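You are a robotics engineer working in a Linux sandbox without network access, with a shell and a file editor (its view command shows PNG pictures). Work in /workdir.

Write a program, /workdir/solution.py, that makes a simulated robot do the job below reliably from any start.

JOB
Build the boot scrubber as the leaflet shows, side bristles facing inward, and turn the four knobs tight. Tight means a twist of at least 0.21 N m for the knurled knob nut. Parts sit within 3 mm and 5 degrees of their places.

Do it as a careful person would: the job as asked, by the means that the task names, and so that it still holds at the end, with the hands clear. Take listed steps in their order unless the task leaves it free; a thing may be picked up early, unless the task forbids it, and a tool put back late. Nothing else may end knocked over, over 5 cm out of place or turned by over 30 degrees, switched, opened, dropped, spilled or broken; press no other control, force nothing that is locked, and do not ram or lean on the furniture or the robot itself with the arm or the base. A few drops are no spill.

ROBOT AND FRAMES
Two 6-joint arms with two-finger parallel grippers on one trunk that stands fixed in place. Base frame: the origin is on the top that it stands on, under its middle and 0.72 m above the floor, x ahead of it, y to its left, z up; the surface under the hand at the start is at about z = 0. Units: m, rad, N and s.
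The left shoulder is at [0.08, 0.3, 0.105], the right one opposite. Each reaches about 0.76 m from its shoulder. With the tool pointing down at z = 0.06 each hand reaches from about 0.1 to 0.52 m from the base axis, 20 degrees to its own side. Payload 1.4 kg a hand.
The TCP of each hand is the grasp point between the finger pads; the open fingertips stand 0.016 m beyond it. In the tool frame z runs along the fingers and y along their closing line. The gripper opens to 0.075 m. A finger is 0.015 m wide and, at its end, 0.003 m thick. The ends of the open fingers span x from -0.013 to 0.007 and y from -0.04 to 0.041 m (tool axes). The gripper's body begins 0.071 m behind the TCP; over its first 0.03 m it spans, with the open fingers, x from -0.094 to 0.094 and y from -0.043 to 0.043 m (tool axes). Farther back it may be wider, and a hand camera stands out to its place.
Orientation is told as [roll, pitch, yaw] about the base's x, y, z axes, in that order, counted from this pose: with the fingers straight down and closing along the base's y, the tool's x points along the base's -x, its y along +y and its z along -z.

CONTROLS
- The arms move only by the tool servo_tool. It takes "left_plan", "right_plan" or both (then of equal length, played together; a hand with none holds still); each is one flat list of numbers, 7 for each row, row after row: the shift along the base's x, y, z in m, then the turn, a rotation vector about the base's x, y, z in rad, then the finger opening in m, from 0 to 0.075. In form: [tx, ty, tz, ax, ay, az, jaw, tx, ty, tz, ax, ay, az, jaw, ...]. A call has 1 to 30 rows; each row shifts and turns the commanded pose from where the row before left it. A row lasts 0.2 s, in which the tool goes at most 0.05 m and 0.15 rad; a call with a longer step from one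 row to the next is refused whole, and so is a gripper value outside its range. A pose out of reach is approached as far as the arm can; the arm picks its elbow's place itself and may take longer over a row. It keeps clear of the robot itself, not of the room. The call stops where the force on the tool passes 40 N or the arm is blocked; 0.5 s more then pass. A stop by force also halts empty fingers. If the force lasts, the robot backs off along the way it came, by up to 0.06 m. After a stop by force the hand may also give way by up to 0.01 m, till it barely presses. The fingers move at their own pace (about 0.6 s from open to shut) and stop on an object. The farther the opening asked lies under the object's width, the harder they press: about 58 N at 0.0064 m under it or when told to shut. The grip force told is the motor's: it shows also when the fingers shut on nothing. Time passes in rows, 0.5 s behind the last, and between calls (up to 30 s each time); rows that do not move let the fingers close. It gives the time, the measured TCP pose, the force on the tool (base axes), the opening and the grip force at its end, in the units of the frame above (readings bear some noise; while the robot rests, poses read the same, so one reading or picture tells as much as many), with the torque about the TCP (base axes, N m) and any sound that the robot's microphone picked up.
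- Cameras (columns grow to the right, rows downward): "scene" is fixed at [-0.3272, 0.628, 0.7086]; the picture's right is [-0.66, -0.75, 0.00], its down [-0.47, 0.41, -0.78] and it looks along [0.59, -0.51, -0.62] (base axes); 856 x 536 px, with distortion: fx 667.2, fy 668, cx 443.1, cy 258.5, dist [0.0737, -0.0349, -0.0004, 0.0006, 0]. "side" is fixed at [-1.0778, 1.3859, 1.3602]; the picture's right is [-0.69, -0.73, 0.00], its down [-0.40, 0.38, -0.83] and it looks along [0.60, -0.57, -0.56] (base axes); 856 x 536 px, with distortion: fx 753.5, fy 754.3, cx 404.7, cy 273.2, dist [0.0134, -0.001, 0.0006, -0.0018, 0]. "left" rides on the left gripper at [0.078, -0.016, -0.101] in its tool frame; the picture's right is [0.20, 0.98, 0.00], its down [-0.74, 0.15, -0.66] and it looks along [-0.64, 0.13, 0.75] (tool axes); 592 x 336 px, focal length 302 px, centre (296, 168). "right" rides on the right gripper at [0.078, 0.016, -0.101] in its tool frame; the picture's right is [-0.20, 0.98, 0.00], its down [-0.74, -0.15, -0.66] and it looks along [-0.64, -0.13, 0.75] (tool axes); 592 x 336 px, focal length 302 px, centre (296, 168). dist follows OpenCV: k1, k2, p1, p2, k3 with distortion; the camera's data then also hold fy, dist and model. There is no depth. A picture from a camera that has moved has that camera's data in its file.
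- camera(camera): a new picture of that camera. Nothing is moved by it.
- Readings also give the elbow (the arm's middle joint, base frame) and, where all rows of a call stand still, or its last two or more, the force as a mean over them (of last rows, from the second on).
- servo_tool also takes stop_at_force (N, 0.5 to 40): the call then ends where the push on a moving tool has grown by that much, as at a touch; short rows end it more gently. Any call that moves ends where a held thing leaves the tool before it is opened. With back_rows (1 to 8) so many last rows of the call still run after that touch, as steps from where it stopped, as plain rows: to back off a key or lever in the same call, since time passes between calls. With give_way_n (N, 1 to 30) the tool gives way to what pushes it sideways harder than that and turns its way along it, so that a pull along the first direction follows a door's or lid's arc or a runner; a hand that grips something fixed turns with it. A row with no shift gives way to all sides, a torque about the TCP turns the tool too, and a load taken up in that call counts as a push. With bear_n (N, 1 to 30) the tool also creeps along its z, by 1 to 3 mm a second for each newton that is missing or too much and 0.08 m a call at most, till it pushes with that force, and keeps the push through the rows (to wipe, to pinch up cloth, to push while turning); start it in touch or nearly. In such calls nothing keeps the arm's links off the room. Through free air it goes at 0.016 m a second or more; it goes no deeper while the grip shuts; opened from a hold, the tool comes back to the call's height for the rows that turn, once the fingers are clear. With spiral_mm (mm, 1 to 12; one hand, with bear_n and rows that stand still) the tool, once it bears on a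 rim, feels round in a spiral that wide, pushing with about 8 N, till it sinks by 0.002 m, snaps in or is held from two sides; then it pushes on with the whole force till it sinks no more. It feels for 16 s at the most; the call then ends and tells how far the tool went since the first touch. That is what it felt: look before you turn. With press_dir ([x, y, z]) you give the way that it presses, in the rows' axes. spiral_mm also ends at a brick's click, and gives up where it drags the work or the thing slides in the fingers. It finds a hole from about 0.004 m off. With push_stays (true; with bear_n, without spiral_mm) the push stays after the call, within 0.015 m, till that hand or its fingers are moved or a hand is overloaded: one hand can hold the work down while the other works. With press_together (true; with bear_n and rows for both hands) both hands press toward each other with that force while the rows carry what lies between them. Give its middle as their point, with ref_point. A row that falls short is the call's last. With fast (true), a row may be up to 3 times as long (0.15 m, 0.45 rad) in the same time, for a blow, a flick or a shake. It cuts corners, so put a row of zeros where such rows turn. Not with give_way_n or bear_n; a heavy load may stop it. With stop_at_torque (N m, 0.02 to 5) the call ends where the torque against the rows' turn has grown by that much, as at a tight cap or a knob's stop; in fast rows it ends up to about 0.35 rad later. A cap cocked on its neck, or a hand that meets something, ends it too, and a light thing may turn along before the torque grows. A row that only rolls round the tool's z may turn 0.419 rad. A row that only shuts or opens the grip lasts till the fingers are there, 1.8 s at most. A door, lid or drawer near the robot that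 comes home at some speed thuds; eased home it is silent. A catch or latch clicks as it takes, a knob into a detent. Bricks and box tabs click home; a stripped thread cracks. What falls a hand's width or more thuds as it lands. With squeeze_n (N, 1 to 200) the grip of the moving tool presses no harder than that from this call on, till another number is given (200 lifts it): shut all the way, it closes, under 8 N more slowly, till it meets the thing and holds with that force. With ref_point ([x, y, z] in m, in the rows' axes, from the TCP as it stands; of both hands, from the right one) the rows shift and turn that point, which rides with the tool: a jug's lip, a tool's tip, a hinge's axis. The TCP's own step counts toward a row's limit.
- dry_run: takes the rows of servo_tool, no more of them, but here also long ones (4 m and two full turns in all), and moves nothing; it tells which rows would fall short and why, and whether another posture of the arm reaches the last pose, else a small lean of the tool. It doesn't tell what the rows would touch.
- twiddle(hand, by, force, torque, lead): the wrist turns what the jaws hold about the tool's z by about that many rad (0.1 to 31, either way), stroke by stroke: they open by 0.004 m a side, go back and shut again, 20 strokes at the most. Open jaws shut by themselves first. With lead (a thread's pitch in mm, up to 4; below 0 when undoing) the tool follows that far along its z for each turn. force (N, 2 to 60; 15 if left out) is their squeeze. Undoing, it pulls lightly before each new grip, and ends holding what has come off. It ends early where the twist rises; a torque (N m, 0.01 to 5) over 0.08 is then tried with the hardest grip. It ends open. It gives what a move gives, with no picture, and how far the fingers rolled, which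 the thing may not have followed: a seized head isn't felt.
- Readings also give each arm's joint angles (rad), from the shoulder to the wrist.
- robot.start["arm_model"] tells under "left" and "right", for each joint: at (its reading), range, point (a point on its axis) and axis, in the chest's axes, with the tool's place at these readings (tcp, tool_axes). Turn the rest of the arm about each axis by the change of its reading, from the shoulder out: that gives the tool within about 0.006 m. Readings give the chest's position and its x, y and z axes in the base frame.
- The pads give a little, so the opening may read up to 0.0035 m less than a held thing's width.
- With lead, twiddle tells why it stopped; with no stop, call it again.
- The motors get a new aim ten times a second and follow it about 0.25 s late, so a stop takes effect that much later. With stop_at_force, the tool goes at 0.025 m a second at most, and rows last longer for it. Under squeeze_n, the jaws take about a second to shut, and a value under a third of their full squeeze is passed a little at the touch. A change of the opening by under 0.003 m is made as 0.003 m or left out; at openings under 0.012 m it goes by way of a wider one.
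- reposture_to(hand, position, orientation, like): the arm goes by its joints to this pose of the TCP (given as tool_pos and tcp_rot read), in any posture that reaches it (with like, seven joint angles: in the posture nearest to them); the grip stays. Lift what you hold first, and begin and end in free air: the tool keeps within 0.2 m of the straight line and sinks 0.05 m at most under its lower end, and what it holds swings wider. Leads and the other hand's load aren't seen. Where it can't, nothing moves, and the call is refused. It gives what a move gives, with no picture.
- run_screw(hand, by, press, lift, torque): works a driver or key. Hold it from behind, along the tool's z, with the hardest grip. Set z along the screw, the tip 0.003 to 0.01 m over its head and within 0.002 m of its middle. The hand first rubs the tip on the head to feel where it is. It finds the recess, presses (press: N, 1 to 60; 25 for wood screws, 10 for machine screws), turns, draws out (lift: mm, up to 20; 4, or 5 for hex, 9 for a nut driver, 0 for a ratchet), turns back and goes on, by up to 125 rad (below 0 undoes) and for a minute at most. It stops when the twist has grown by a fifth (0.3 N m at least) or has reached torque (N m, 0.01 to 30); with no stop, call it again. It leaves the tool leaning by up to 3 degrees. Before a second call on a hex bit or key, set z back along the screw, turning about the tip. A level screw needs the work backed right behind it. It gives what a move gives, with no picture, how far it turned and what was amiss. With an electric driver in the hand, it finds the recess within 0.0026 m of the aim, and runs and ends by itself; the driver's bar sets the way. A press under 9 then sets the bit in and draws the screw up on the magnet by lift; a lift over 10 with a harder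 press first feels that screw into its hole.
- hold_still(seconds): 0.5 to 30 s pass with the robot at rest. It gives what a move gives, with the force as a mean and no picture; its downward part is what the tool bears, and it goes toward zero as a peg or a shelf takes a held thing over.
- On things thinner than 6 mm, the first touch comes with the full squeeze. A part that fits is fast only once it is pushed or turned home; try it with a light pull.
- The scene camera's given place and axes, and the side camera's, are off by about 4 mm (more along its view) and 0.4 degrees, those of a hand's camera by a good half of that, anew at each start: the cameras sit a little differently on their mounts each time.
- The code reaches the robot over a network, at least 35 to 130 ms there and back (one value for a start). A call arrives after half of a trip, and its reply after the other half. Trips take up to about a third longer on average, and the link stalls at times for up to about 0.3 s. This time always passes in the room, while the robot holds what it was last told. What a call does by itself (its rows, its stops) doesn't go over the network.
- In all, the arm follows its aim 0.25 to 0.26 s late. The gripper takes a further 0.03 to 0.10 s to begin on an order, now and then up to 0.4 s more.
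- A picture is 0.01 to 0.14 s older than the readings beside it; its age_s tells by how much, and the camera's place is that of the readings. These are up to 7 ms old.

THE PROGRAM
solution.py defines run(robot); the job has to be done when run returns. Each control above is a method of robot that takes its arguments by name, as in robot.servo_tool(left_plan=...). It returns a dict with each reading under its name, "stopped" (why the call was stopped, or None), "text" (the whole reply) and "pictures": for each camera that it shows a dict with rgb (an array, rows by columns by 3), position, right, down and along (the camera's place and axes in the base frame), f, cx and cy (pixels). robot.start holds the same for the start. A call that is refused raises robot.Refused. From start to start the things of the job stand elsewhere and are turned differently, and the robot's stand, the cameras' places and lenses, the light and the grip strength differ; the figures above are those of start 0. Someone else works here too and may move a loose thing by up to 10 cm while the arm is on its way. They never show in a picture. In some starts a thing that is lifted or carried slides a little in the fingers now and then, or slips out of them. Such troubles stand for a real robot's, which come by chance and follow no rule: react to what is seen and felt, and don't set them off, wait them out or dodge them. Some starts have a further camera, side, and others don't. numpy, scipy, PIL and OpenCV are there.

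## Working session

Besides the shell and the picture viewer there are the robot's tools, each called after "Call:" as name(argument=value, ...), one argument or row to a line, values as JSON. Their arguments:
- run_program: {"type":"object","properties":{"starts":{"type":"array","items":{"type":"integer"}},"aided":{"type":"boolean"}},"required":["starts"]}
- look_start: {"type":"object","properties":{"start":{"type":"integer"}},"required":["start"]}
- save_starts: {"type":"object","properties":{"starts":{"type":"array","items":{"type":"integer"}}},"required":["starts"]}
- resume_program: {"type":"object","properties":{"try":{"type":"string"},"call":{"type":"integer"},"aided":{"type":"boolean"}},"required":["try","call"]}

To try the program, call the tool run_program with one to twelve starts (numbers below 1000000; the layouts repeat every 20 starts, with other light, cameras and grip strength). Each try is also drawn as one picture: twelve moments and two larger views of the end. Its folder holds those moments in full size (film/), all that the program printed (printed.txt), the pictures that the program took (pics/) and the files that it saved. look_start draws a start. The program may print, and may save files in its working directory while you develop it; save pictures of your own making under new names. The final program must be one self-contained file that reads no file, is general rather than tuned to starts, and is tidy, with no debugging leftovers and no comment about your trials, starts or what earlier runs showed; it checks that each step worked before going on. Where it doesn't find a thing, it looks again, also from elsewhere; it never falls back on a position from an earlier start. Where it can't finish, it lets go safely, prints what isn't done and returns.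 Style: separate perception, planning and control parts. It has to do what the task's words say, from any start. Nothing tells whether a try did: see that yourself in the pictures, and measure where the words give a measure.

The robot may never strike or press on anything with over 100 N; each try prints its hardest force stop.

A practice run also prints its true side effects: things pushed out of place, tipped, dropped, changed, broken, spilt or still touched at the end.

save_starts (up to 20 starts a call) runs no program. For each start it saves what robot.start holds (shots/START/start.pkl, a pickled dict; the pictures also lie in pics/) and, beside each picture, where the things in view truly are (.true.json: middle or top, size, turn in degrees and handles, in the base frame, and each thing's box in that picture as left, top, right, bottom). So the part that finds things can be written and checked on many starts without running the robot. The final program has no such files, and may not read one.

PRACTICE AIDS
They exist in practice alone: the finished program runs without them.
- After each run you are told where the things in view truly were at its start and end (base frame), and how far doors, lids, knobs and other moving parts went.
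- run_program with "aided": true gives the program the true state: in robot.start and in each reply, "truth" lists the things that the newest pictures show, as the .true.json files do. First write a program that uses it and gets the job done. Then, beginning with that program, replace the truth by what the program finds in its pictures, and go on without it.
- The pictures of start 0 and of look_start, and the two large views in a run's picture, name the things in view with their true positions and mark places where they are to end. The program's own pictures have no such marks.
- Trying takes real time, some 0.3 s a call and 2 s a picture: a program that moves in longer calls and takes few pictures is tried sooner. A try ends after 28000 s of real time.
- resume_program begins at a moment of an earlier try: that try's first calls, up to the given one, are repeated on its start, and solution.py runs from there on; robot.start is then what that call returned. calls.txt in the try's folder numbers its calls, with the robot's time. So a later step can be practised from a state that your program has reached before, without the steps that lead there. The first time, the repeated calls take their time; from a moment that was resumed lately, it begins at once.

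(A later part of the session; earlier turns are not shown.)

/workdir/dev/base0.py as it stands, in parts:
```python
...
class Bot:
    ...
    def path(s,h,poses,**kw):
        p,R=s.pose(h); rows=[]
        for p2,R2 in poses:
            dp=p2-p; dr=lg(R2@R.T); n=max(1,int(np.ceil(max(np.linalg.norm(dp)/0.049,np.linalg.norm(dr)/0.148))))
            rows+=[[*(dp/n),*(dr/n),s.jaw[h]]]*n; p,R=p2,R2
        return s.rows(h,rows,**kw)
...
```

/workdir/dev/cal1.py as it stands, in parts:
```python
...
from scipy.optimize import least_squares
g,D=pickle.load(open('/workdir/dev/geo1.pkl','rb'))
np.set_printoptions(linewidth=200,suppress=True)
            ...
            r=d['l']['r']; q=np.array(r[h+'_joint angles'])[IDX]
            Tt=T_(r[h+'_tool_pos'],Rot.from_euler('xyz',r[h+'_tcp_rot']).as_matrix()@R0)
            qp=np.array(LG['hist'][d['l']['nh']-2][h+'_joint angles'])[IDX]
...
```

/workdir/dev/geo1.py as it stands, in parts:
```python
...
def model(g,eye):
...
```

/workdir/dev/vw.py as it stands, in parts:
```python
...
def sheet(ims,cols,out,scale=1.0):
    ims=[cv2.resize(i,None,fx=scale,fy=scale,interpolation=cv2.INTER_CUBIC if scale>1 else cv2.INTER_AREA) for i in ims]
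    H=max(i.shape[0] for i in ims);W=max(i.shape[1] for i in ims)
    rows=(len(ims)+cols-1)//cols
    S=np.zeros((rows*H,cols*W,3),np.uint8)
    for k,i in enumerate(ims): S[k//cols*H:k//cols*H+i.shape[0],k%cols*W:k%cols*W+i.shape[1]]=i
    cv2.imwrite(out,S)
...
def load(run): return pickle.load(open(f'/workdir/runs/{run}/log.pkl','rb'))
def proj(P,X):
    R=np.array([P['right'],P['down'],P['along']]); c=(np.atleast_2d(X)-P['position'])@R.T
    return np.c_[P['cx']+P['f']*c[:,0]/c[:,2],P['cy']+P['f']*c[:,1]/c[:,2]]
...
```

View /workdir/v/a.png

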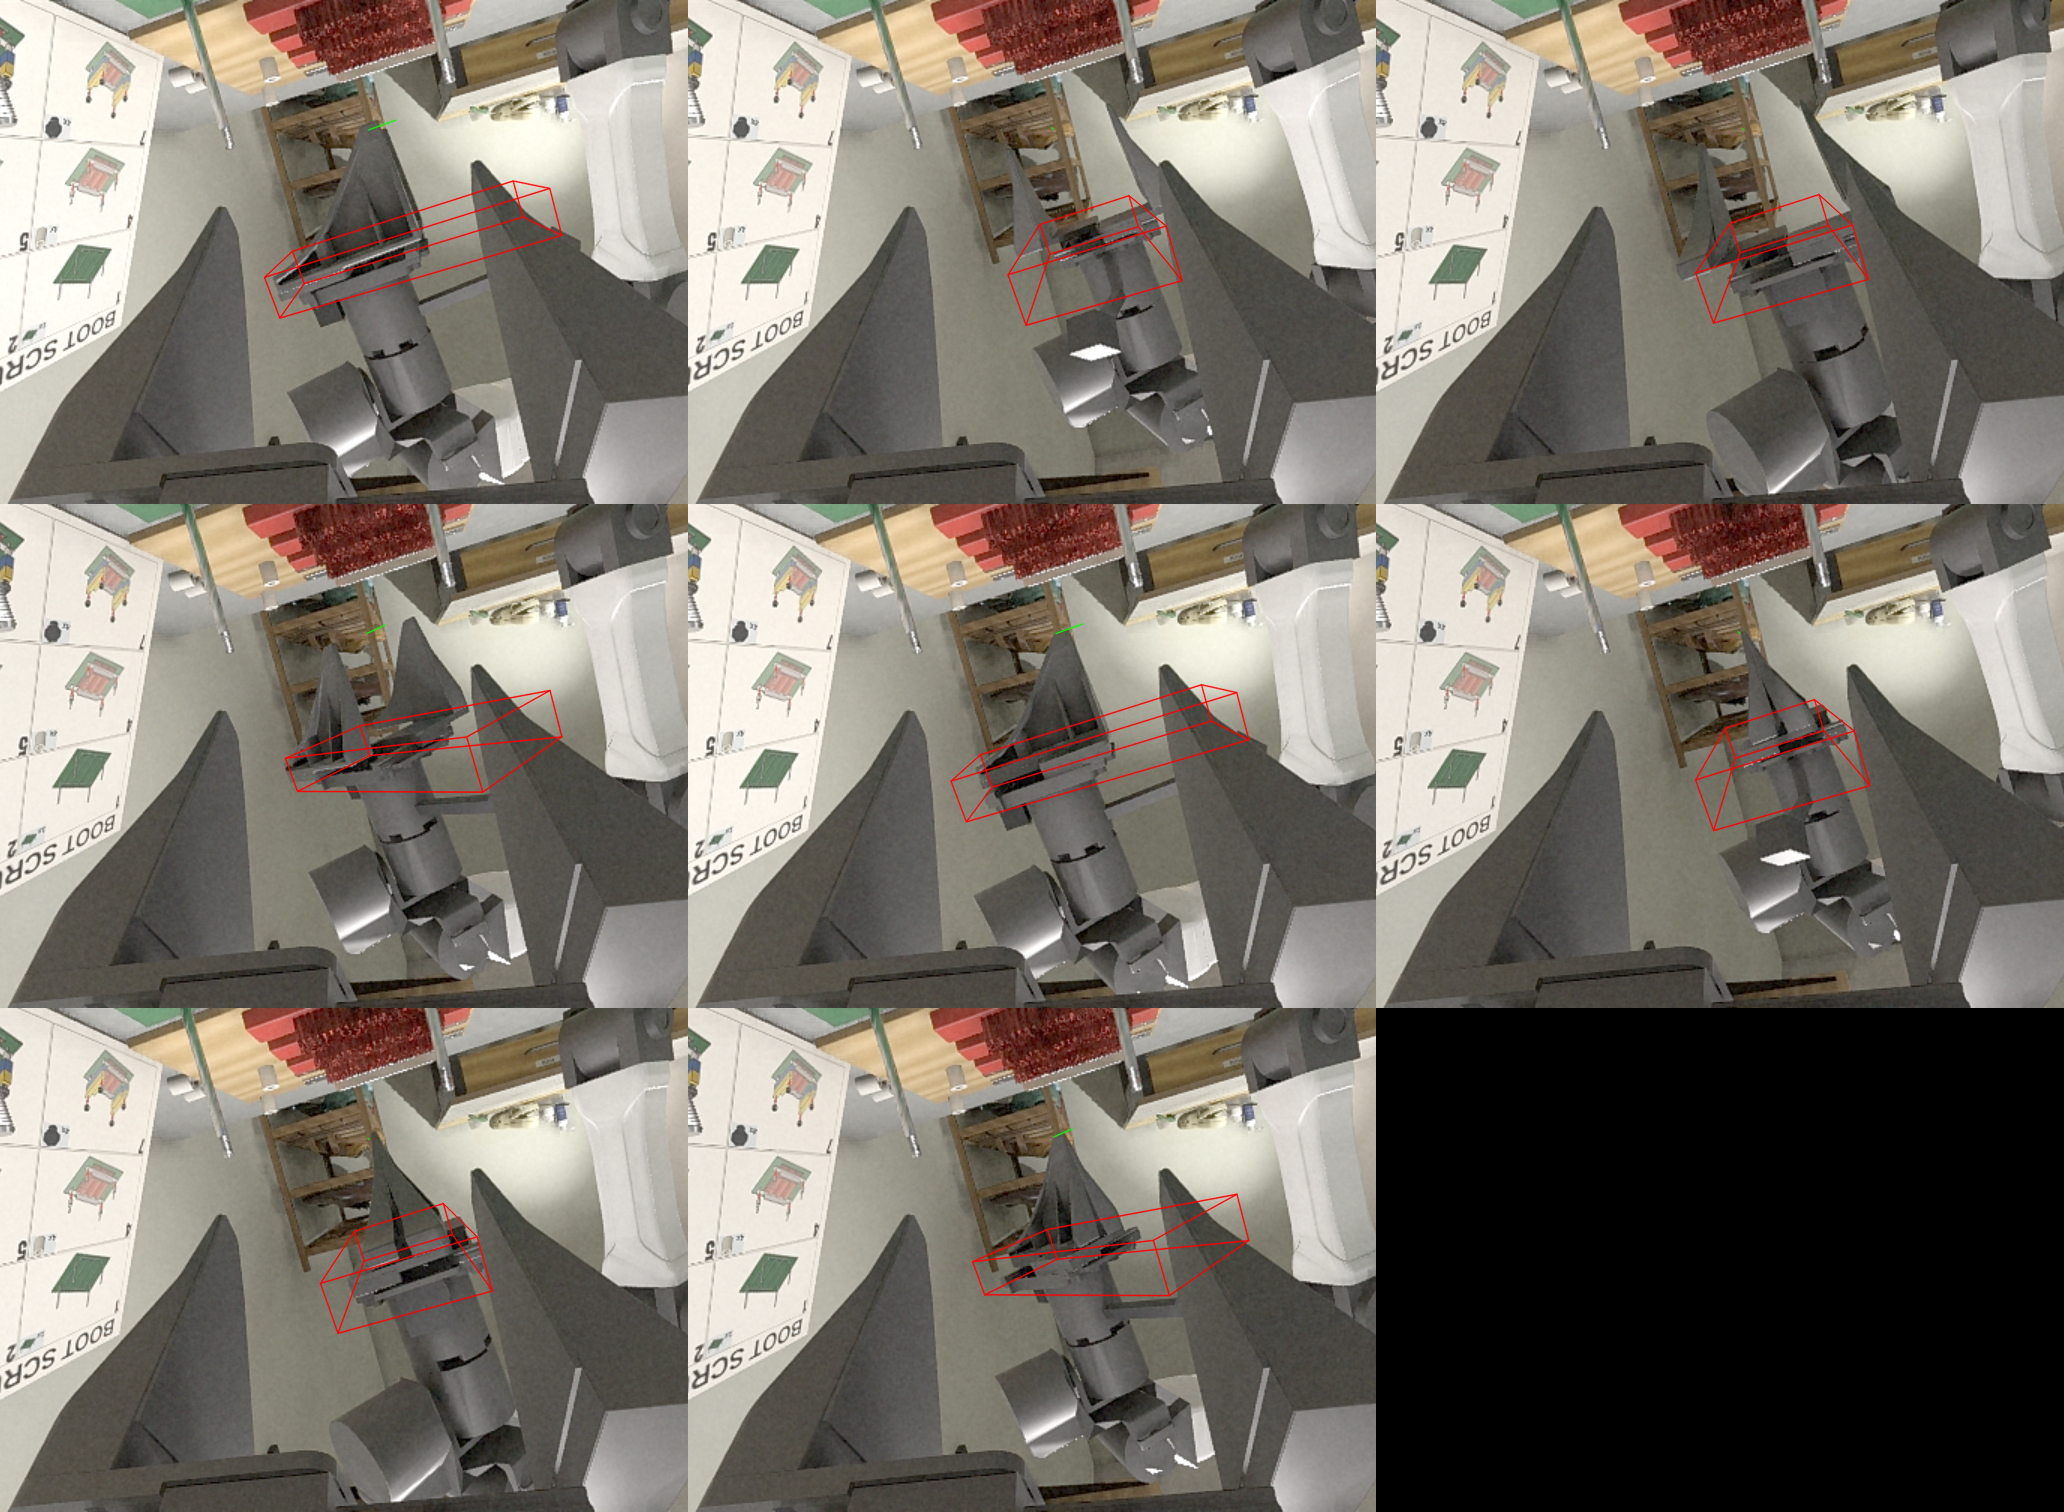

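```bash
mkdir -p /workdir/src; cd /workdir/src; cat > a_geometry.py <<'EOF'
"""Builds the boot scrubber with two arms.

The file has five parts: geometry and the shapes of things, perception, the
arms' kinematics, planning, and control, which ends in the job itself.
Poses are 4 x 4 matrices in metres; a twist is (shift, rotation vector).
"""
import itertools
from dataclasses import dataclass, field

import cv2
import numpy as np
from scipy.ndimage import gaussian_filter1d
from scipy.spatial.transform import Rotation

# =============================================================================
# Geometry
# =============================================================================

MM = 0.001
DEG = np.pi / 180
X_AXIS, Y_AXIS, UP = np.eye(3)


def unit(v):
    return v / np.maximum(np.linalg.norm(v, axis=-1, keepdims=True), 1e-12)


def rotation(vector):
    return cv2.Rodrigues(np.asarray(vector, float))[0]


def rotation_vector(matrix):
    return Rotation.from_matrix(matrix).as_rotvec()


def frame(position=(0, 0, 0), axes=np.eye(3)):
    pose = np.eye(4)
    pose[:3, :3], pose[:3, 3] = axes, position
    return pose


def shift(x=0.0, y=0.0, z=0.0):
    return frame((x, y, z))


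def turn(axis, angle):
    return frame(axes=rotation(axis * angle))


def turn_about(point, vector):
    axes = rotation(vector)
    return frame(point - axes @ point, axes)


def inverse(pose):
    return frame(-pose[:3, :3].T @ pose[:3, 3], pose[:3, :3].T)


def carry(pose, points):
    return points @ pose[:3, :3].T + pose[:3, 3]


def from_twist(twist):
    return frame(twist[:3], rotation(twist[3:]))


def to_twist(pose):
    return np.r_[pose[:3, 3], rotation_vector(pose[:3, :3])]


def adjoint(pose):
    """Takes twists from the frame of `pose` into the frame that it is given in."""
    axes = pose[:3, :3]
    return np.block([[axes, np.cross(pose[:3, 3], axes.T).T], [np.zeros((3, 3)), axes]])


def blend(start, end, share):
    step = rotation(share * rotation_vector(end[:3, :3] @ start[:3, :3].T))
    return frame(start[:3, 3] + share * (end[:3, 3] - start[:3, 3]), step @ start[:3, :3])


def gap(a, b):
    """Distance and angle between two poses."""
    twist = to_twist(inverse(a) @ b)
    return np.linalg.norm(twist[:3]), np.linalg.norm(twist[3:])


def heading(pose):
    return np.arctan2(pose[1, 0], pose[0, 0])


def spread(shifts, turns):
    """Covariance of a twist from its standard deviations in mm and degrees."""
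    return np.diag(np.r_[np.broadcast_to(shifts, 3) * MM, np.broadcast_to(turns, 3) * DEG] ** 2)


def rectangle(x0, x1, y0, y1, z):
    return np.array([[x0, y0, z], [x1, y0, z], [x1, y1, z], [x0, y1, z]], float)


def circle(radius, z, x=0.0, y=0.0, corners=20):
    angle = np.arange(corners) * 2 * np.pi / corners
    return np.c_[x + radius * np.cos(angle), y + radius * np.sin(angle), np.full(corners, z)]


class Solid:
    """The body between two level outlines (mm, anticlockwise), with points along its edges.

    `look` tells how the edges show in pictures: "plain" ones in any way, those of a
    "dark" solid or a "bore" darker inside, those of a "relief" only as shaded flanks,
    and "blurred" ones not at all. A "bore" or an "opening" is a hole: it has rims but no body.
    """

    def __init__(self, bottom, top, look="plain", spacing=3.0):
        bottom, top = bottom * MM, top * MM
        self.look, self.hollow = look, look in ("bore", "opening")
        next_bottom, next_top = np.roll(bottom, -1, 0), np.roll(top, -1, 0)
        flanks = unit(np.cross(next_bottom - top, next_top - bottom))
        normals = np.vstack([flanks, -UP, UP])
        anchors = np.vstack([(bottom + next_top) / 2, bottom[0], top[0]])
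        self.planes = np.c_[normals, -(normals * anchors).sum(1)]
        corners = np.vstack([bottom, top])
        self.low, self.high = corners.min(0), corners.max(0)
        edges = []
        for i, flank in enumerate(flanks):
            edges += [(bottom[i], next_bottom[i], -UP, flank), (top[i], next_top[i], UP, flank)]
            if not self.hollow:
                edges.append((bottom[i], top[i], flanks[i - 1], flank))
        rows = []
        for start, end, face, flank in edges:
            length = np.linalg.norm(end - start)
            count = int(np.ceil(length / (spacing * MM)))
            for share in (np.arange(count) + 0.5) / count:
                point = start + share * (end - start)
                along = (end - start) / count
                inward = unit(np.cross(flank, along))
                inward *= np.sign(inward @ (corners.mean(0) - point))
                rows.append((point, along, face, flank, -flank if self.hollow else inward))
        self.points, self.steps, self.faces, self.flanks, self.inward = np.array(rows).transpose(1, 0, 2)


def block(x0, x1, y0, y1, z0, z1, **options):
    return Solid(rectangle(x0, x1, y0, y1, z0), rectangle(x0, x1, y0, y1, z1), **options)


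def drum(radius, z0, z1, x=0.0, y=0.0, corners=20, **options):
    return Solid(circle(radius, z0, x, y, corners), circle(radius, z1, x, y, corners), **options)


class Shape:
    """A rigid thing made of solids."""

    def __init__(self, *solids):
        self.solids = solids
        bodies = [solid for solid in solids if not solid.hollow]
        self.planes = np.vstack([solid.planes for solid in bodies])
        self.firsts = np.cumsum([0] + [len(solid.planes) for solid in bodies[:-1]])
        hull = np.vstack([solid.points for solid in bodies])
        self.hull = hull[np.unique(np.round(hull / (5 * MM)), axis=0, return_index=True)[1]]
        self.low = np.min([solid.low for solid in bodies], 0)
        self.high = np.max([solid.high for solid in bodies], 0)
        self.middle = (self.low + self.high) / 2
        shown = [solid for solid in solids if solid.look != "blurred"] or bodies[:1]
        for name in ("points", "steps", "faces", "flanks", "inward"):
            setattr(self, name, np.vstack([getattr(solid, name) for solid in shown]))
        self.looks = np.concatenate([[solid.look] * len(solid.points) for solid in shown])

    def box_distance(self, points):
        return np.maximum(self.low - points, points - self.high).max(1)

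    def distance(self, points):
        """How far points in the shape's frame are outside it (never overrated)."""
        heights = points @ self.planes[:, :3].T + self.planes[:, 3]
        return np.maximum.reduceat(heights, self.firsts, axis=1).min(1)

    def hides(self, eye, points):
        """Which points the shape hides from the eye; both are in the shape's frame."""
        rays = points - eye
        lengths = np.linalg.norm(rays, axis=1, keepdims=True)
        slopes = (rays / lengths) @ self.planes[:, :3].T
        slopes[np.abs(slopes) < 1e-9] = 1e-9
        hits = -(self.planes[:, :3] @ eye + self.planes[:, 3]) / slopes
        enter = np.maximum.reduceat(np.where(slopes < 0, hits, -1e9), self.firsts, axis=1)
        leave = np.minimum.reduceat(np.where(slopes > 0, hits, 1e9), self.firsts, axis=1)
        return ((leave - enter > 0.3 * MM) & (enter < lengths - 1.5 * MM) & (leave > 0)).any(1)


EOF
cat > c_fit.py <<'EOF'
# =============================================================================
# Perception: fitting shapes to the edges in pictures
# =============================================================================

class View:
    """A picture with the pose of its camera and the (shape, pose) pairs that rode along with it."""

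    def __init__(self, picture, pose, riders=()):
        self.image = picture["rgb"].astype(np.float32)
        self.focal, self.centre = picture["f"], np.array([picture["cx"], picture["cy"]]) - 0.5
        self.size = np.array(self.image.shape[1::-1])
        self.pose, self.riders = pose, list(riders)

    @property
    def eye(self):
        return self.pose[:3, 3]

    def project(self, points):
        local = (points - self.eye) @ self.pose[:3, :3]
        return self.centre + self.focal * local[..., :2] / np.maximum(local[..., 2:], 1e-3)

    def frames(self, pixels, border=4):
        return ((pixels > border) & (pixels < self.size - 1 - border)).all(-1)

    def shows(self, points, bodies=()):
        """Which points are in the picture and hidden by neither the bodies nor the riders."""
        shown = self.frames(self.project(points))
        for shape, pose in [*self.riders, *bodies]:
            if shown.any():
                back = inverse(pose)
                shown[shown] = ~shape.hides(carry(back, self.eye), carry(back, points[shown]))
        return shown


def sample(image, pixels):
    """The image's values at an array (rows, columns, 2) of places."""
    places = np.ascontiguousarray(pixels, np.float32)
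    return cv2.remap(image, places, None, cv2.INTER_LINEAR, borderMode=cv2.BORDER_REPLICATE)


@dataclass
class Outline:
    """The edge points of a shape that one view should show."""
    points: np.ndarray      # in the shape's frame
    pixels: np.ndarray
    normals: np.ndarray     # across the edge, in the picture
    signs: np.ndarray       # +1 where it is brighter along the normal, -1 darker, 0 unknown
    weights: np.ndarray     # the share of an independent measurement that each is worth


def outline(view, shape, pose, bodies=()):
    sight = unit(carry(inverse(pose), view.eye) - shape.points)
    face, flank = (shape.faces * sight).sum(1), (shape.flanks * sight).sum(1)
    crease = ((shape.faces * shape.flanks).sum(1) < 0.8) & (face > 0.05) & (flank > 0.05)
    rim = (face > 0) != (flank > 0)
    relief, bore, dark = shape.looks == "relief", shape.looks == "bore", shape.looks == "dark"
    wanted = np.where(relief, (flank > 0.15) & (np.abs(shape.faces[:, 2]) > 0.9), rim | (crease & ~dark))
    wanted = np.where(bore | (shape.looks == "opening"), face > 0.2, wanted)
    index = np.flatnonzero(wanted)
    index = index[view.shows(carry(pose, shape.points[index]), [(shape, pose), *bodies])]
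    points = shape.points[index]

    def moved(offsets):
        return view.project(carry(pose, points + offsets))

    pixels = moved(0)
    along = (moved(shape.steps[index] / 10) - pixels) * 10
    normals = unit(along[:, ::-1] * [-1, 1])
    inward = np.where(dark[index, None], -shape.faces[index] - shape.flanks[index], shape.inward[index])
    signs = -np.sign(((moved(inward * 0.1 * MM) - pixels) * normals).sum(1)) * (relief | bore | dark)[index]
    return Outline(points, pixels, normals, signs, np.minimum(np.linalg.norm(along, axis=1) / 4, 1))


def find_edges(view, line, width):
    """For each point of an outline: how far across it the picture's edge lies, and how clear that is."""
    span = np.ceil(2.5 * width + 2)
    offsets = np.arange(-span, span + 0.25, 0.5)
    across = line.pixels[:, None] + offsets[:, None] * line.normals[:, None]
    along = (line.normals[:, ::-1] * [-1, 1])[:, None]
    profiles = np.mean([sample(view.image, across + step * along) for step in (-1.3, 0, 1.3)], 0)
    slopes = 2 * gaussian_filter1d(profiles, 1.2, axis=1, order=1, mode="nearest")
    signs = line.signs[:, None]
    strength = np.where(signs == 0, np.sqrt((slopes ** 2).mean(2)), np.maximum(signs * slopes.mean(2), 0))
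    strength /= profiles.mean((1, 2))[:, None] + 20
    inner = strength[:, 1:-1]
    peaks = (inner >= strength[:, :-2]) & (inner > strength[:, 2:])
    merit = peaks * np.minimum(inner, 0.08 + 0.2 * inner) * np.exp(-0.5 * (offsets[1:-1] / (1.5 * width)) ** 2)
    rows, best = np.arange(len(merit)), merit.argmax(1) + 1
    before, peak, after = (strength[rows, best + step] for step in (-1, 0, 1))
    clarity = np.clip((peak - 0.015) / 0.04, 0, 1) * (merit.max(1) > 0)
    refined = offsets[best] + 0.25 * (before - after) / np.minimum(before - 2 * peak + after, -1e-9)
    return np.where(clarity > 0, refined, 0), clarity


@dataclass
class Fit:
    pose: np.ndarray
    information: np.ndarray     # what the pictures tell about a twist in the shape's frame
    support: float              # the share of the expected edges that are there
    amount: float               # how many edge points that is


def fit_shape(shape, pose, prior, views, bodies=(), widths=(3, 2, 1.3, 1), expected=None):
    """Moves a shape from `pose` till its edges lie on those of the views.

    `prior` is the covariance of the pose about `expected` (by default the given pose).
    """
    anchor, stiffness = inverse(pose if expected is None else expected), np.linalg.inv(prior)
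    result = Fit(pose, np.zeros((6, 6)), 0.0, 0.0)
    for width in widths:
        matches, wanted = [], 0.0
        for view in views:
            line = outline(view, shape, pose, bodies)
            if len(line.points):
                offsets, clarity = find_edges(view, line, width)
                matches.append((view, line, (line.pixels * line.normals).sum(1) + offsets, clarity * line.weights))
                wanted += line.weights.sum()
        if not matches:
            break
        for _ in range(3):
            information, pull, found = np.zeros((6, 6)), np.zeros(6), 0.0
            for view, line, goals, weights in matches:
                relative = inverse(view.pose) @ pose
                local = carry(relative, line.points)
                depth = np.maximum(local[:, 2:], 1e-3)
                reach = (local[:, :2] / depth * line.normals).sum(1, keepdims=True)
                misses = goals - line.normals @ view.centre - view.focal * reach[:, 0]
                slopes = (view.focal / depth * np.c_[line.normals, -reach]) @ relative[:3, :3]
                jacobian = np.c_[slopes, np.cross(line.points, slopes)]
                trust = weights / (1 + (misses / (0.5 * width)) ** 2) / width ** 2
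                information += jacobian.T @ (jacobian * trust[:, None])
                pull += jacobian.T @ (trust * misses)
                found += (weights * np.exp(-0.5 * (misses / 0.8) ** 2)).sum()
            step = np.linalg.solve(information + stiffness, pull - stiffness @ to_twist(anchor @ pose))
            pose = pose @ from_twist(step)
        result = Fit(pose, information, found / wanted, found)
    return result


EOF
cat > e_kin.py <<'EOF'
# =============================================================================
# Kinematics, and their calibration against the scrubber's base
# =============================================================================

JOINTS = [0, 1, 3, 4, 5, 6]
TOOL_DOWN = np.diag([-1.0, 1.0, -1.0])


class Chain:
    """An arm as its readings tell it: a turntable, three pitch joints, a side swing and a roll."""

    def __init__(self, model, chest):
        self.rest = np.array(model["at"])[JOINTS]
        self.limits = np.array(model["range"])[JOINTS]
        self.points = np.array(model["point"])[JOINTS] + chest
        self.axes = unit(np.array(model["axis"])[JOINTS])
        self.tool = frame(model["tcp"] + chest, Rotation.from_matrix(np.transpose(model["tool_axes"])).as_matrix())
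        self.foot = self.points[0]
        self.flat = np.r_[0, self.rest[1:4], np.pi / 2, 0]
        self.flat_tool, points, self.flat_axes = self.forward(self.flat)
        self.hand_length = (self.flat_tool[:3, 3] - points[4]) @ self.flat_tool[:3, 2]
        wrist = self.flat_tool[:3, 3] - self.hand_length * self.flat_tool[:3, 2]
        self.links = np.diff([p[0] + 1j * p[2] for p in (self.foot, *points[1:4], wrist)])

    def forward(self, joints):
        """The tool's pose, and a point on each joint's axis with that axis."""
        motion, points, axes = np.eye(4), [], []
        for point, axis, angle in zip(self.points, self.axes, joints - self.rest):
            points.append(carry(motion, point))
            axes.append(motion[:3, :3] @ axis)
            motion = motion @ turn_about(point, axis * angle)
        return motion @ self.tool, np.array(points), np.array(axes)

    def solve(self, poses):
        """Joint angles for tool poses (..., 4, 4), and how far they are inside their ranges."""
        side, along = poses[..., :3, 1], poses[..., :3, 2]
        wrist = poses[..., :3, 3] - self.hand_length * along - self.foot
        bearing = np.arctan2(wrist[..., 1], wrist[..., 0])
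        outward = np.stack([np.cos(bearing), np.sin(bearing), 0 * bearing], -1)
        across = np.cross(UP, outward)
        pointing = (along * outward).sum(-1) + 1j * along[..., 2]
        pitch = -np.angle(pointing / (self.flat_tool[0, 2] + 1j * self.flat_tool[2, 2]))
        base, upper, fore, last = self.links
        reach = np.hypot(wrist[..., 0], wrist[..., 1]) + 1j * wrist[..., 2] - base - last * np.exp(-1j * pitch)
        cosine = (abs(reach) ** 2 + abs(upper) ** 2 - abs(fore) ** 2) / (2 * abs(reach) * abs(upper))
        elbow = abs(upper) * np.exp(1j * (np.angle(reach) + np.arccos(np.clip(cosine, -1, 1))))
        first, second = -np.angle(elbow / upper), -np.angle((reach - elbow) / fore)
        swing = np.arcsin(np.clip((along * across).sum(-1), -1, 1))
        roll = np.arctan2((np.cross(across, side) * along).sum(-1), (across * side).sum(-1))
        signs = np.sign([self.flat_axes[0, 2], 1, 1, 1, self.flat_axes[4, 0], -self.flat_axes[5, 2]])
        joints = self.flat + signs * np.stack([bearing, first, second - first, pitch - second, swing, roll], -1)
        room = np.minimum(joints - self.limits[:, 0], self.limits[:, 1] - joints).min(-1)
        return joints, np.minimum(room, (0.98 - np.abs(cosine)) * 5)


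class Calibration:
    """Tells true poses from read ones, and learns to from views of the scrubber's base.

    The unknowns are the joints' zero errors (6), the sag of the pitch joints (3),
    a shift of the whole arm (3) and the seat of the camera (6).
    """

    MEAN = np.r_[np.zeros(6), np.array([0.08, 0.13, 0.3]) * DEG, np.zeros(9)]
    DEVIATION = np.r_[np.array([2, 0.8, 1, 2.5, 2.5, 2.5, 0.06, 0.08, 0.25]) * DEG,
                      np.array([15, 15, 6, 1.5, 1.5, 2]) * MM, np.full(3, 0.2 * DEG)]
    WEIGHTS = ((2, 10.0), (3, 8.0), (4, 5.0))      # N, at these joints
    HAND_WEIGHT = 9.0
    PLAY = spread(0.3, 0.07)                       # what the model leaves unexplained, at the camera

    def __init__(self, chain):
        self.chain = chain
        self.values, self.covariance = self.MEAN.copy(), np.diag(self.DEVIATION ** 2)
        self.sightings = []

    def loads(self, joints):
        """The tool's pose as read, and the torques of gravity on the pitch joints."""
        tool, points, axes = self.chain.forward(joints)
        weights = [(points[j], j, weight) for j, weight in self.WEIGHTS]
        weights.append((tool[:3, 3] - 0.11 * tool[:3, 2], 5, self.HAND_WEIGHT))
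        moments = [sum(weight * (place - points[j]) for place, at, weight in weights if at > j) for j in (1, 2, 3)]
        return tool, (np.cross(moments, -UP) * axes[1:4]).sum(1)

    def true_joints(self, joints, torques):
        return joints + self.values[:6] + np.r_[0, self.values[6:9] * torques, 0, 0]

    def correction(self, joints):
        """The motion that takes the read pose of anything on the hand to its true pose."""
        read, torques = self.loads(joints)
        return frame(self.values[9:12]) @ self.chain.forward(self.true_joints(joints, torques))[0] @ inverse(read)

    def solve(self, poses):
        """Joint readings that put the tool at true poses, and their room to the limits."""
        joints, room = self.chain.solve(frame(-self.values[9:12]) @ poses)
        joints = joints - self.values[:6] - np.r_[0, self.values[6:9] * [6, 5, 0.5], 0, 0]
        limits = self.chain.limits
        inside = np.minimum(joints - limits[:, 0], limits[:, 1] - joints).min(-1)
        return joints, np.where(room > -0.1, np.minimum(inside, room + 0.1), room)

    def tool(self, joints):
        return frame(self.values[9:12]) @ self.chain.forward(self.true_joints(joints, self.loads(joints)[1]))[0]

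    def camera(self, joints, read):
        return self.correction(joints) @ read @ from_twist(self.values[12:])

    def sensitivity(self, joints, camera):
        """How the camera's pose changes with the unknowns, as twists in the room's frame."""
        torques = self.loads(joints)[1]
        _, points, axes = self.chain.forward(self.true_joints(joints, torques))
        screws = np.c_[np.cross(points + self.values[9:12], axes), axes].T
        return np.c_[screws, screws[:, 1:4] * torques, np.eye(6, 3), adjoint(camera)]

    def doubt(self, joints, camera, target):
        """Covariance of where a thing at `target` seems to be from this camera, in the thing's frame."""
        slopes = adjoint(inverse(target)) @ self.sensitivity(joints, camera)
        lever = adjoint(inverse(target) @ camera)
        return slopes @ self.covariance @ slopes.T + lever @ self.PLAY @ lever.T

    def learn(self, joints, read, base, seen, covariance):
        """Adds a sighting: the base, which stands at `base`, was seen at `seen` in the camera's frame."""
        lever = adjoint(inverse(seen))
        weight = np.linalg.inv(covariance + lever @ self.PLAY @ lever.T)
        self.sightings.append((joints, read, base, seen, weight))
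        for _ in range(3 if len(self.sightings) < 8 else 1):
            information = np.diag(self.DEVIATION ** -2.0)
            pull = information @ (self.MEAN - self.values)
            for joints, read, base, seen, weight in self.sightings:
                camera = self.camera(joints, read)
                miss = to_twist(inverse(base) @ camera @ seen)
                slopes = adjoint(inverse(base)) @ self.sensitivity(joints, camera)
                if len(self.sightings) >= 6:
                    weight = weight / max(1.0, np.sqrt(miss @ weight @ miss / 12))
                information += slopes.T @ weight @ slopes
                pull -= slopes.T @ weight @ miss
            self.covariance = np.linalg.inv(information)
            self.values = self.values + self.covariance @ pull


EOF
cat > b_shapes.py <<'EOF'
# =============================================================================
# Shapes of the kit and of the hand (mm)
# =============================================================================

def base_shape(g):
    ribs = [Solid(rectangle(-g['rl'], g['rl'], y - g['rb'], y + g['rb'], g['pt']), rectangle(-g['rl'], g['rl'], y - g['rt'], y + g['rt'], g['rh']), "relief", 5)
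            for y in (-75, -25, 25, 75)]
    stops = [Solid(rectangle(*sorted((s * g['ei'], s * g['eo'])), -g['el'], g['el'], g['pt']), rectangle(*sorted((s * g['ti'], s * g['to'])), -g['el'], g['el'], g['eh']), "relief", 5) for s in (-1, 1)]
    studs = [drum(g['sr'], g['pt'], g['top'], a * g['sx'], b * g['sy'], 16) for a in (-1, 1) for b in (-1, 1)]
    return Shape(block(-g['px'], g['px'], -g['py'], g['py'], g['pb'], g['pe'], spacing=5), *ribs, *stops, *studs)


def hand_shape(opening):
    fingers = []
    for s in (-1, 1):
        inner = s * opening / MM / 2
        fingers.append(Solid(rectangle(-50, 31, *sorted((inner - s * 2, inner + s * 32)), -73), rectangle(-10, 8, *sorted((inner - s * 2, inner + s * 5)), 19), "blurred", 6))
    return Shape(*fingers, block(-90, 32, -55, 55, -101, -68, look="blurred", spacing=6))


EOF
cd ../dev; cat > core.py <<'EOF'
import glob,sys
sys.path.insert(0,'/workdir/dev')
for f in sorted(glob.glob('/workdir/src/[a-y]_*.py')): exec(compile(open(f).read(),f,'exec'))
from vw import sheet,bgr,load
import pickle,time
np.set_printoptions(linewidth=200,suppress=True,precision=3)
def camT(P): return frame(P['position'],Rotation.from_matrix(np.array([P['right'],P['down'],P['along']]).T).as_matrix())
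def toolT(r,h): return frame(r[h+'_tool_pos'],Rotation.from_euler('xyz',r[h+'_tcp_rot']).as_matrix()@TOOL_DOWN)
def overlay(view,items,S=2,bodies=(),gamma=1,crop=None,txt=None):
    im=np.clip(255*(view.image[:,:,::-1]/255)**gamma,0,255).astype(np.uint8); im=cv2.resize(im,None,fx=S,fy=S,interpolation=cv2.INTER_CUBIC)
    for k,(shape,pose) in enumerate(items):
        ln=outline(view,shape,pose,list(bodies)+[b for j,b in enumerate(items) if j!=k])
        if not len(ln.points): continue
        off,cl=find_edges(view,ln,1)
        for p,o,c in zip(ln.pixels,off,cl): cv2.circle(im,tuple(np.round(((p+.5)*S-.5)*16).astype(int)),14,(0,255,0) if (abs(o)<1 and c>.3) else (255,0,255),-1,cv2.LINE_AA,4)
    if crop is not None: im=im[int(crop[1]*S):int(crop[3]*S),int(crop[0]*S):int(crop[2]*S)].copy()
    if txt is not None: cv2.putText(im,str(txt),(3,im.shape[0]-6),0,0.6,(0,255,255),2)
    return im
def wire(im,view,shape,pose,S=1,col=(0,255,255)):
    for so in shape.solids:
        X=carry(pose,so.points); X=X[(X-view.eye)@view.pose[:3,2]>0.01]
        for p in view.project(X):
            if abs(p).max()<3000: cv2.circle(im,tuple(np.round(((p+.5)*S-.5)*16).astype(int)),12,col,-1,cv2.LINE_AA,4)
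    return im
EOF
cat > geo2.py <<'EOF'
from core import *
g=dict(pt=12,rl=101,rb=4.65,rt=2.05,rh=18.1,ei=105.4,eo=112,ti=108,to=112,el=81,eh=18.1,sr=3.8,top=128.5,sx=85,sy=100,px=129.6,py=124.6,pb=0,pe=11.5)
_,D0=pickle.load(open('geo1.pkl','rb'))
D=[]
for d in D0:
    if d['q']<0.6: continue
    l=d['l'];h=l['cam']; C=d['B']@shift(z=0.0063)@d['T']; read=camT(l['pic'])
    tool=C@inverse(read)@toolT(l['r'],h)
    D.append(dict(s=d['s'],h=h,l=l,B=d['B'],v=View(l['pic'],C,[(hand_shape(0.075),tool)]),P=d['B'],read=read,q=np.array(l['r'][h+'_joint angles'])[JOINTS]))
keys=['rb','rt','rh','ei','eo','ti','to','eh','sr','top','sx','sy','px','py','pe','pb']
def tune(mk,g,keys,D,iters=4,prior=spread(10,3),bodies=lambda d:()):
  for it in range(iters):
    S=mk(g); Sk=[]
    for k in keys:
        g2=dict(g);g2[k]+=1e-3; S2=mk(g2)
        if len(S2.points)!=len(S.points): g2[k]-=2e-3; S2=mk(g2); Sk.append(-(S2.points-S.points)/1e-3)
        else: Sk.append((S2.points-S.points)/1e-3)
    A=np.eye(len(keys))*.5;b=np.zeros(len(keys));sup=[]
    ix={p.tobytes():i for i,p in enumerate(S.points)}
    for d in D:
        vs=d['vs'] if 'vs' in d else [d['v']]
        f=fit_shape(S,d['P'],prior,vs,bodies(d),widths=(2,1.3,1) if it==0 else (1,),expected=d.get('E')); d['P']=f.pose; d['f']=f; sup.append(f.support)
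        Js=[];Gs=[];Ws=[];Rs=[]
        for v in vs:
            ln=outline(v,S,f.pose,bodies(d))
            if not len(ln.points): continue
            off,cl=find_edges(v,ln,1); w=cl*ln.weights/(1+(off/.7)**2)
            I=np.array([ix[p.tobytes()] for p in ln.points])
            sl=np.stack([((v.project(carry(f.pose,ln.points+1e-5*e))-ln.pixels)*ln.normals).sum(1)/1e-5 for e in np.eye(3)],1)
            Js.append(np.c_[sl,np.cross(ln.points,sl)]); Gs.append(np.stack([(s[I]*sl).sum(1) for s in Sk],1)); Ws.append(w); Rs.append(off)
        if not Js: continue
        J,G,w,off=map(np.concatenate,(Js,Gs,Ws,Rs)); W=w[:,None]
        Hc=np.linalg.inv(J.T@(W*J)+np.linalg.inv(prior)); C=G.T@(W*J)
        A+=G.T@(W*G)-C@Hc@C.T; b+=G.T@(w*off)
    for k,x in zip(keys,np.linalg.solve(A,b)): g[k]+=float(np.clip(1.5*x,-1,1))
    print(np.percentile(sup,[5,25,50,90]),{k:round(g[k],2) for k in keys},flush=True)
if __name__=='__main__':
    t=time.time(); tune(base_shape,g,keys,D,6); print(time.time()-t)
    S=base_shape(g); cal={}
    for s in (0,1,2,16):
        st=load(f'004_start{s}')['start']
        for h in('left','right'):
            c=Calibration(Chain(st['arm_model'][h],np.array([0,0,.105]))); dd=[d for d in D if d['s']==s and d['h']==h and d['f'].support>0.5]
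            for d in dd: c.learn(d['q'],d['read'],d['B'],inverse(d['v'].pose)@d['P'],np.linalg.inv(d['f'].information/4+np.eye(6)))
            E=[]
            for d in dd:
                C=c.camera(d['q'],d['read']); tip=carry(inverse(d['read']),toolT(d['l']['r'],h)[:3,3]); Cm=d['B']@inverse(d['P'])@d['v'].pose
                E.append(np.r_[(carry(C,tip)-carry(Cm,tip))/MM,to_twist(inverse(C)@Cm)[3:]/DEG])
            qq,room=c.chain.solve(np.array([toolT(d['l']['r'],h) for d in dd]))
            print(s,h,len(dd),np.sqrt(np.mean(np.square(E),0)),np.round(c.values[:9]/DEG,2),np.round(c.values[9:15]/MM,1),'ik',np.abs(qq-[d['q'] for d in dd]).max().round(4))
            cal[s,h]=c.values
    pickle.dump((g,cal),open('geo2.pkl','wb'))
    sheet([overlay(D[i]['v'],[(S,D[i]['P'])],3,crop=(150,0,450,220)) for i in (14,19,27,40)],2,'../v/a.png')
EOF
python3 geo2.py
```

```text
[0.844 0.869 0.896 0.939] {'rb': 4.69, 'rt': 2.08, 'rh': 18.03, 'ei': 105.32, 'eo': 112.43, 'ti': 108.02, 'to': 112.67, 'eh': 19.1, 'sr': 3.8, 'top': 128.35, 'sx': 85.06, 'sy': 100.14, 'px': 129.6, 'py': 124.45, 'pe': 10.61, 'pb': -1.0}
[0.861 0.886 0.907 0.945] {'rb': 4.68, 'rt': 2.07, 'rh': 18.09, 'ei': 105.32, 'eo': 112.28, 'ti': 107.9, 'to': 112.74, 'eh': 19.53, 'sr': 3.8, 'top': 128.47, 'sx': 85.02, 'sy': 100.13, 'px': 129.58, 'py': 124.38, 'pe': 10.93, 'pb': -1.41}
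[0.866 0.893 0.913 0.944] {'rb': 4.7, 'rt': 2.07, 'rh': 18.0, 'ei': 105.34, 'eo': 112.45, 'ti': 107.95, 'to': 112.93, 'eh': 19.46, 'sr': 3.8, 'top': 128.4, 'sx': 85.06, 'sy': 100.18, 'px': 129.67, 'py': 124.41, 'pe': 10.72, 'pb': -2.03}
[0.868 0.894 0.912 0.947] {'rb': 4.7, 'rt': 2.07, 'rh': 18.04, 'ei': 105.3, 'eo': 112.34, 'ti': 107.89, 'to': 112.85, 'eh': 19.57, 'sr': 3.8, 'top': 128.42, 'sx': 85.01, 'sy': 100.15, 'px': 129.62, 'py': 124.36, 'pe': 10.81, 'pb': -2.25}
[0.869 0.895 0.912 0.946] {'rb': 4.7, 'rt': 2.07, 'rh': 18.01, 'ei': 105.35, 'eo': 112.45, 'ti': 107.95, 'to': 112.96, 'eh': 19.53, 'sr': 3.8, 'top': 128.43, 'sx': 85.07, 'sy': 100.19, 'px': 129.69, 'py': 124.4, 'pe': 10.75, 'pb': -2.45}
[0.87  0.895 0.912 0.947] {'rb': 4.7, 'rt': 2.07, 'rh': 18.01, 'ei': 105.3, 'eo': 112.37, 'ti': 107.9, 'to': 112.89, 'eh': 19.56, 'sr': 3.8, 'top': 128.41, 'sx': 85.02, 'sy': 100.16, 'px': 129.63, 'py': 124.36, 'pe': 10.77, 'pb': -2.53}
24.24852156639099
0 left 15 [0.723 0.547 0.967 0.169 0.162 0.143] [-0.93 -0.73  0.19  0.7  -1.56  0.63  0.05  0.09  0.04] [ 1.9 -0.5 -3.8  2.   1.3  2.6] ik 0.5028
0 right 14 [0.656 0.721 1.119 0.173 0.173 0.19 ] [-0.43  0.02 -0.41  2.93 -0.1   2.26  0.03  0.11  0.11] [10.1 -0.5 -1.8 -0.   0.9 -1.2] ik 0.2235
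1 left 14 [0.717 0.525 1.114 0.26  0.129 0.168] [ 0.07 -0.81 -0.35 -2.36  1.68 -0.49  0.06  0.08 -0.03] [-11.8  -5.9  -4.   -0.5  -1.2  -0.7] ik 0.4969
1 right 13 [1.139 0.794 1.571 0.282 0.23  0.191] [-0.58  0.38 -0.67 -3.33 -0.55  1.47  0.04  0.09  0.07] [-18.8  -2.2   1.7   2.    0.5   3.5] ik 0.4806
2 left 16 [0.764 0.376 0.601 0.143 0.121 0.1  ] [-0.1  -0.56 -0.41 -0.52  0.32 -0.88  0.02  0.07 -0.02] [-3.5 -2.  -4.2  1.7  1.6 -2.4] ik 0.4935
2 right 11 [1.228 0.72  1.158 0.243 0.177 0.112] [-0.2  -0.34 -0.15  0.99  2.15  0.15  0.08  0.2   0.11] [ 1.3  4.   1.3  0.9 -0.  -0.7] ik 0.1976
16 left 16 [0.952 0.66  1.312 0.315 0.267 0.122] [-0.2  -0.48 -0.32  0.48  1.05  1.05  0.03  0.08  0.14] [ 0.8 -2.7 -3.5 -0.6  2.  -2.9] ik 0.4805
16 right 13 [1.021 0.549 1.246 0.186 0.16  0.108] [-0.   -0.22 -0.18 -0.1   1.87 -3.96  0.03  0.11 -0.05] [-3.6  6.5 -1.1 -0.9 -1.  -3. ] ik 0.5089
```

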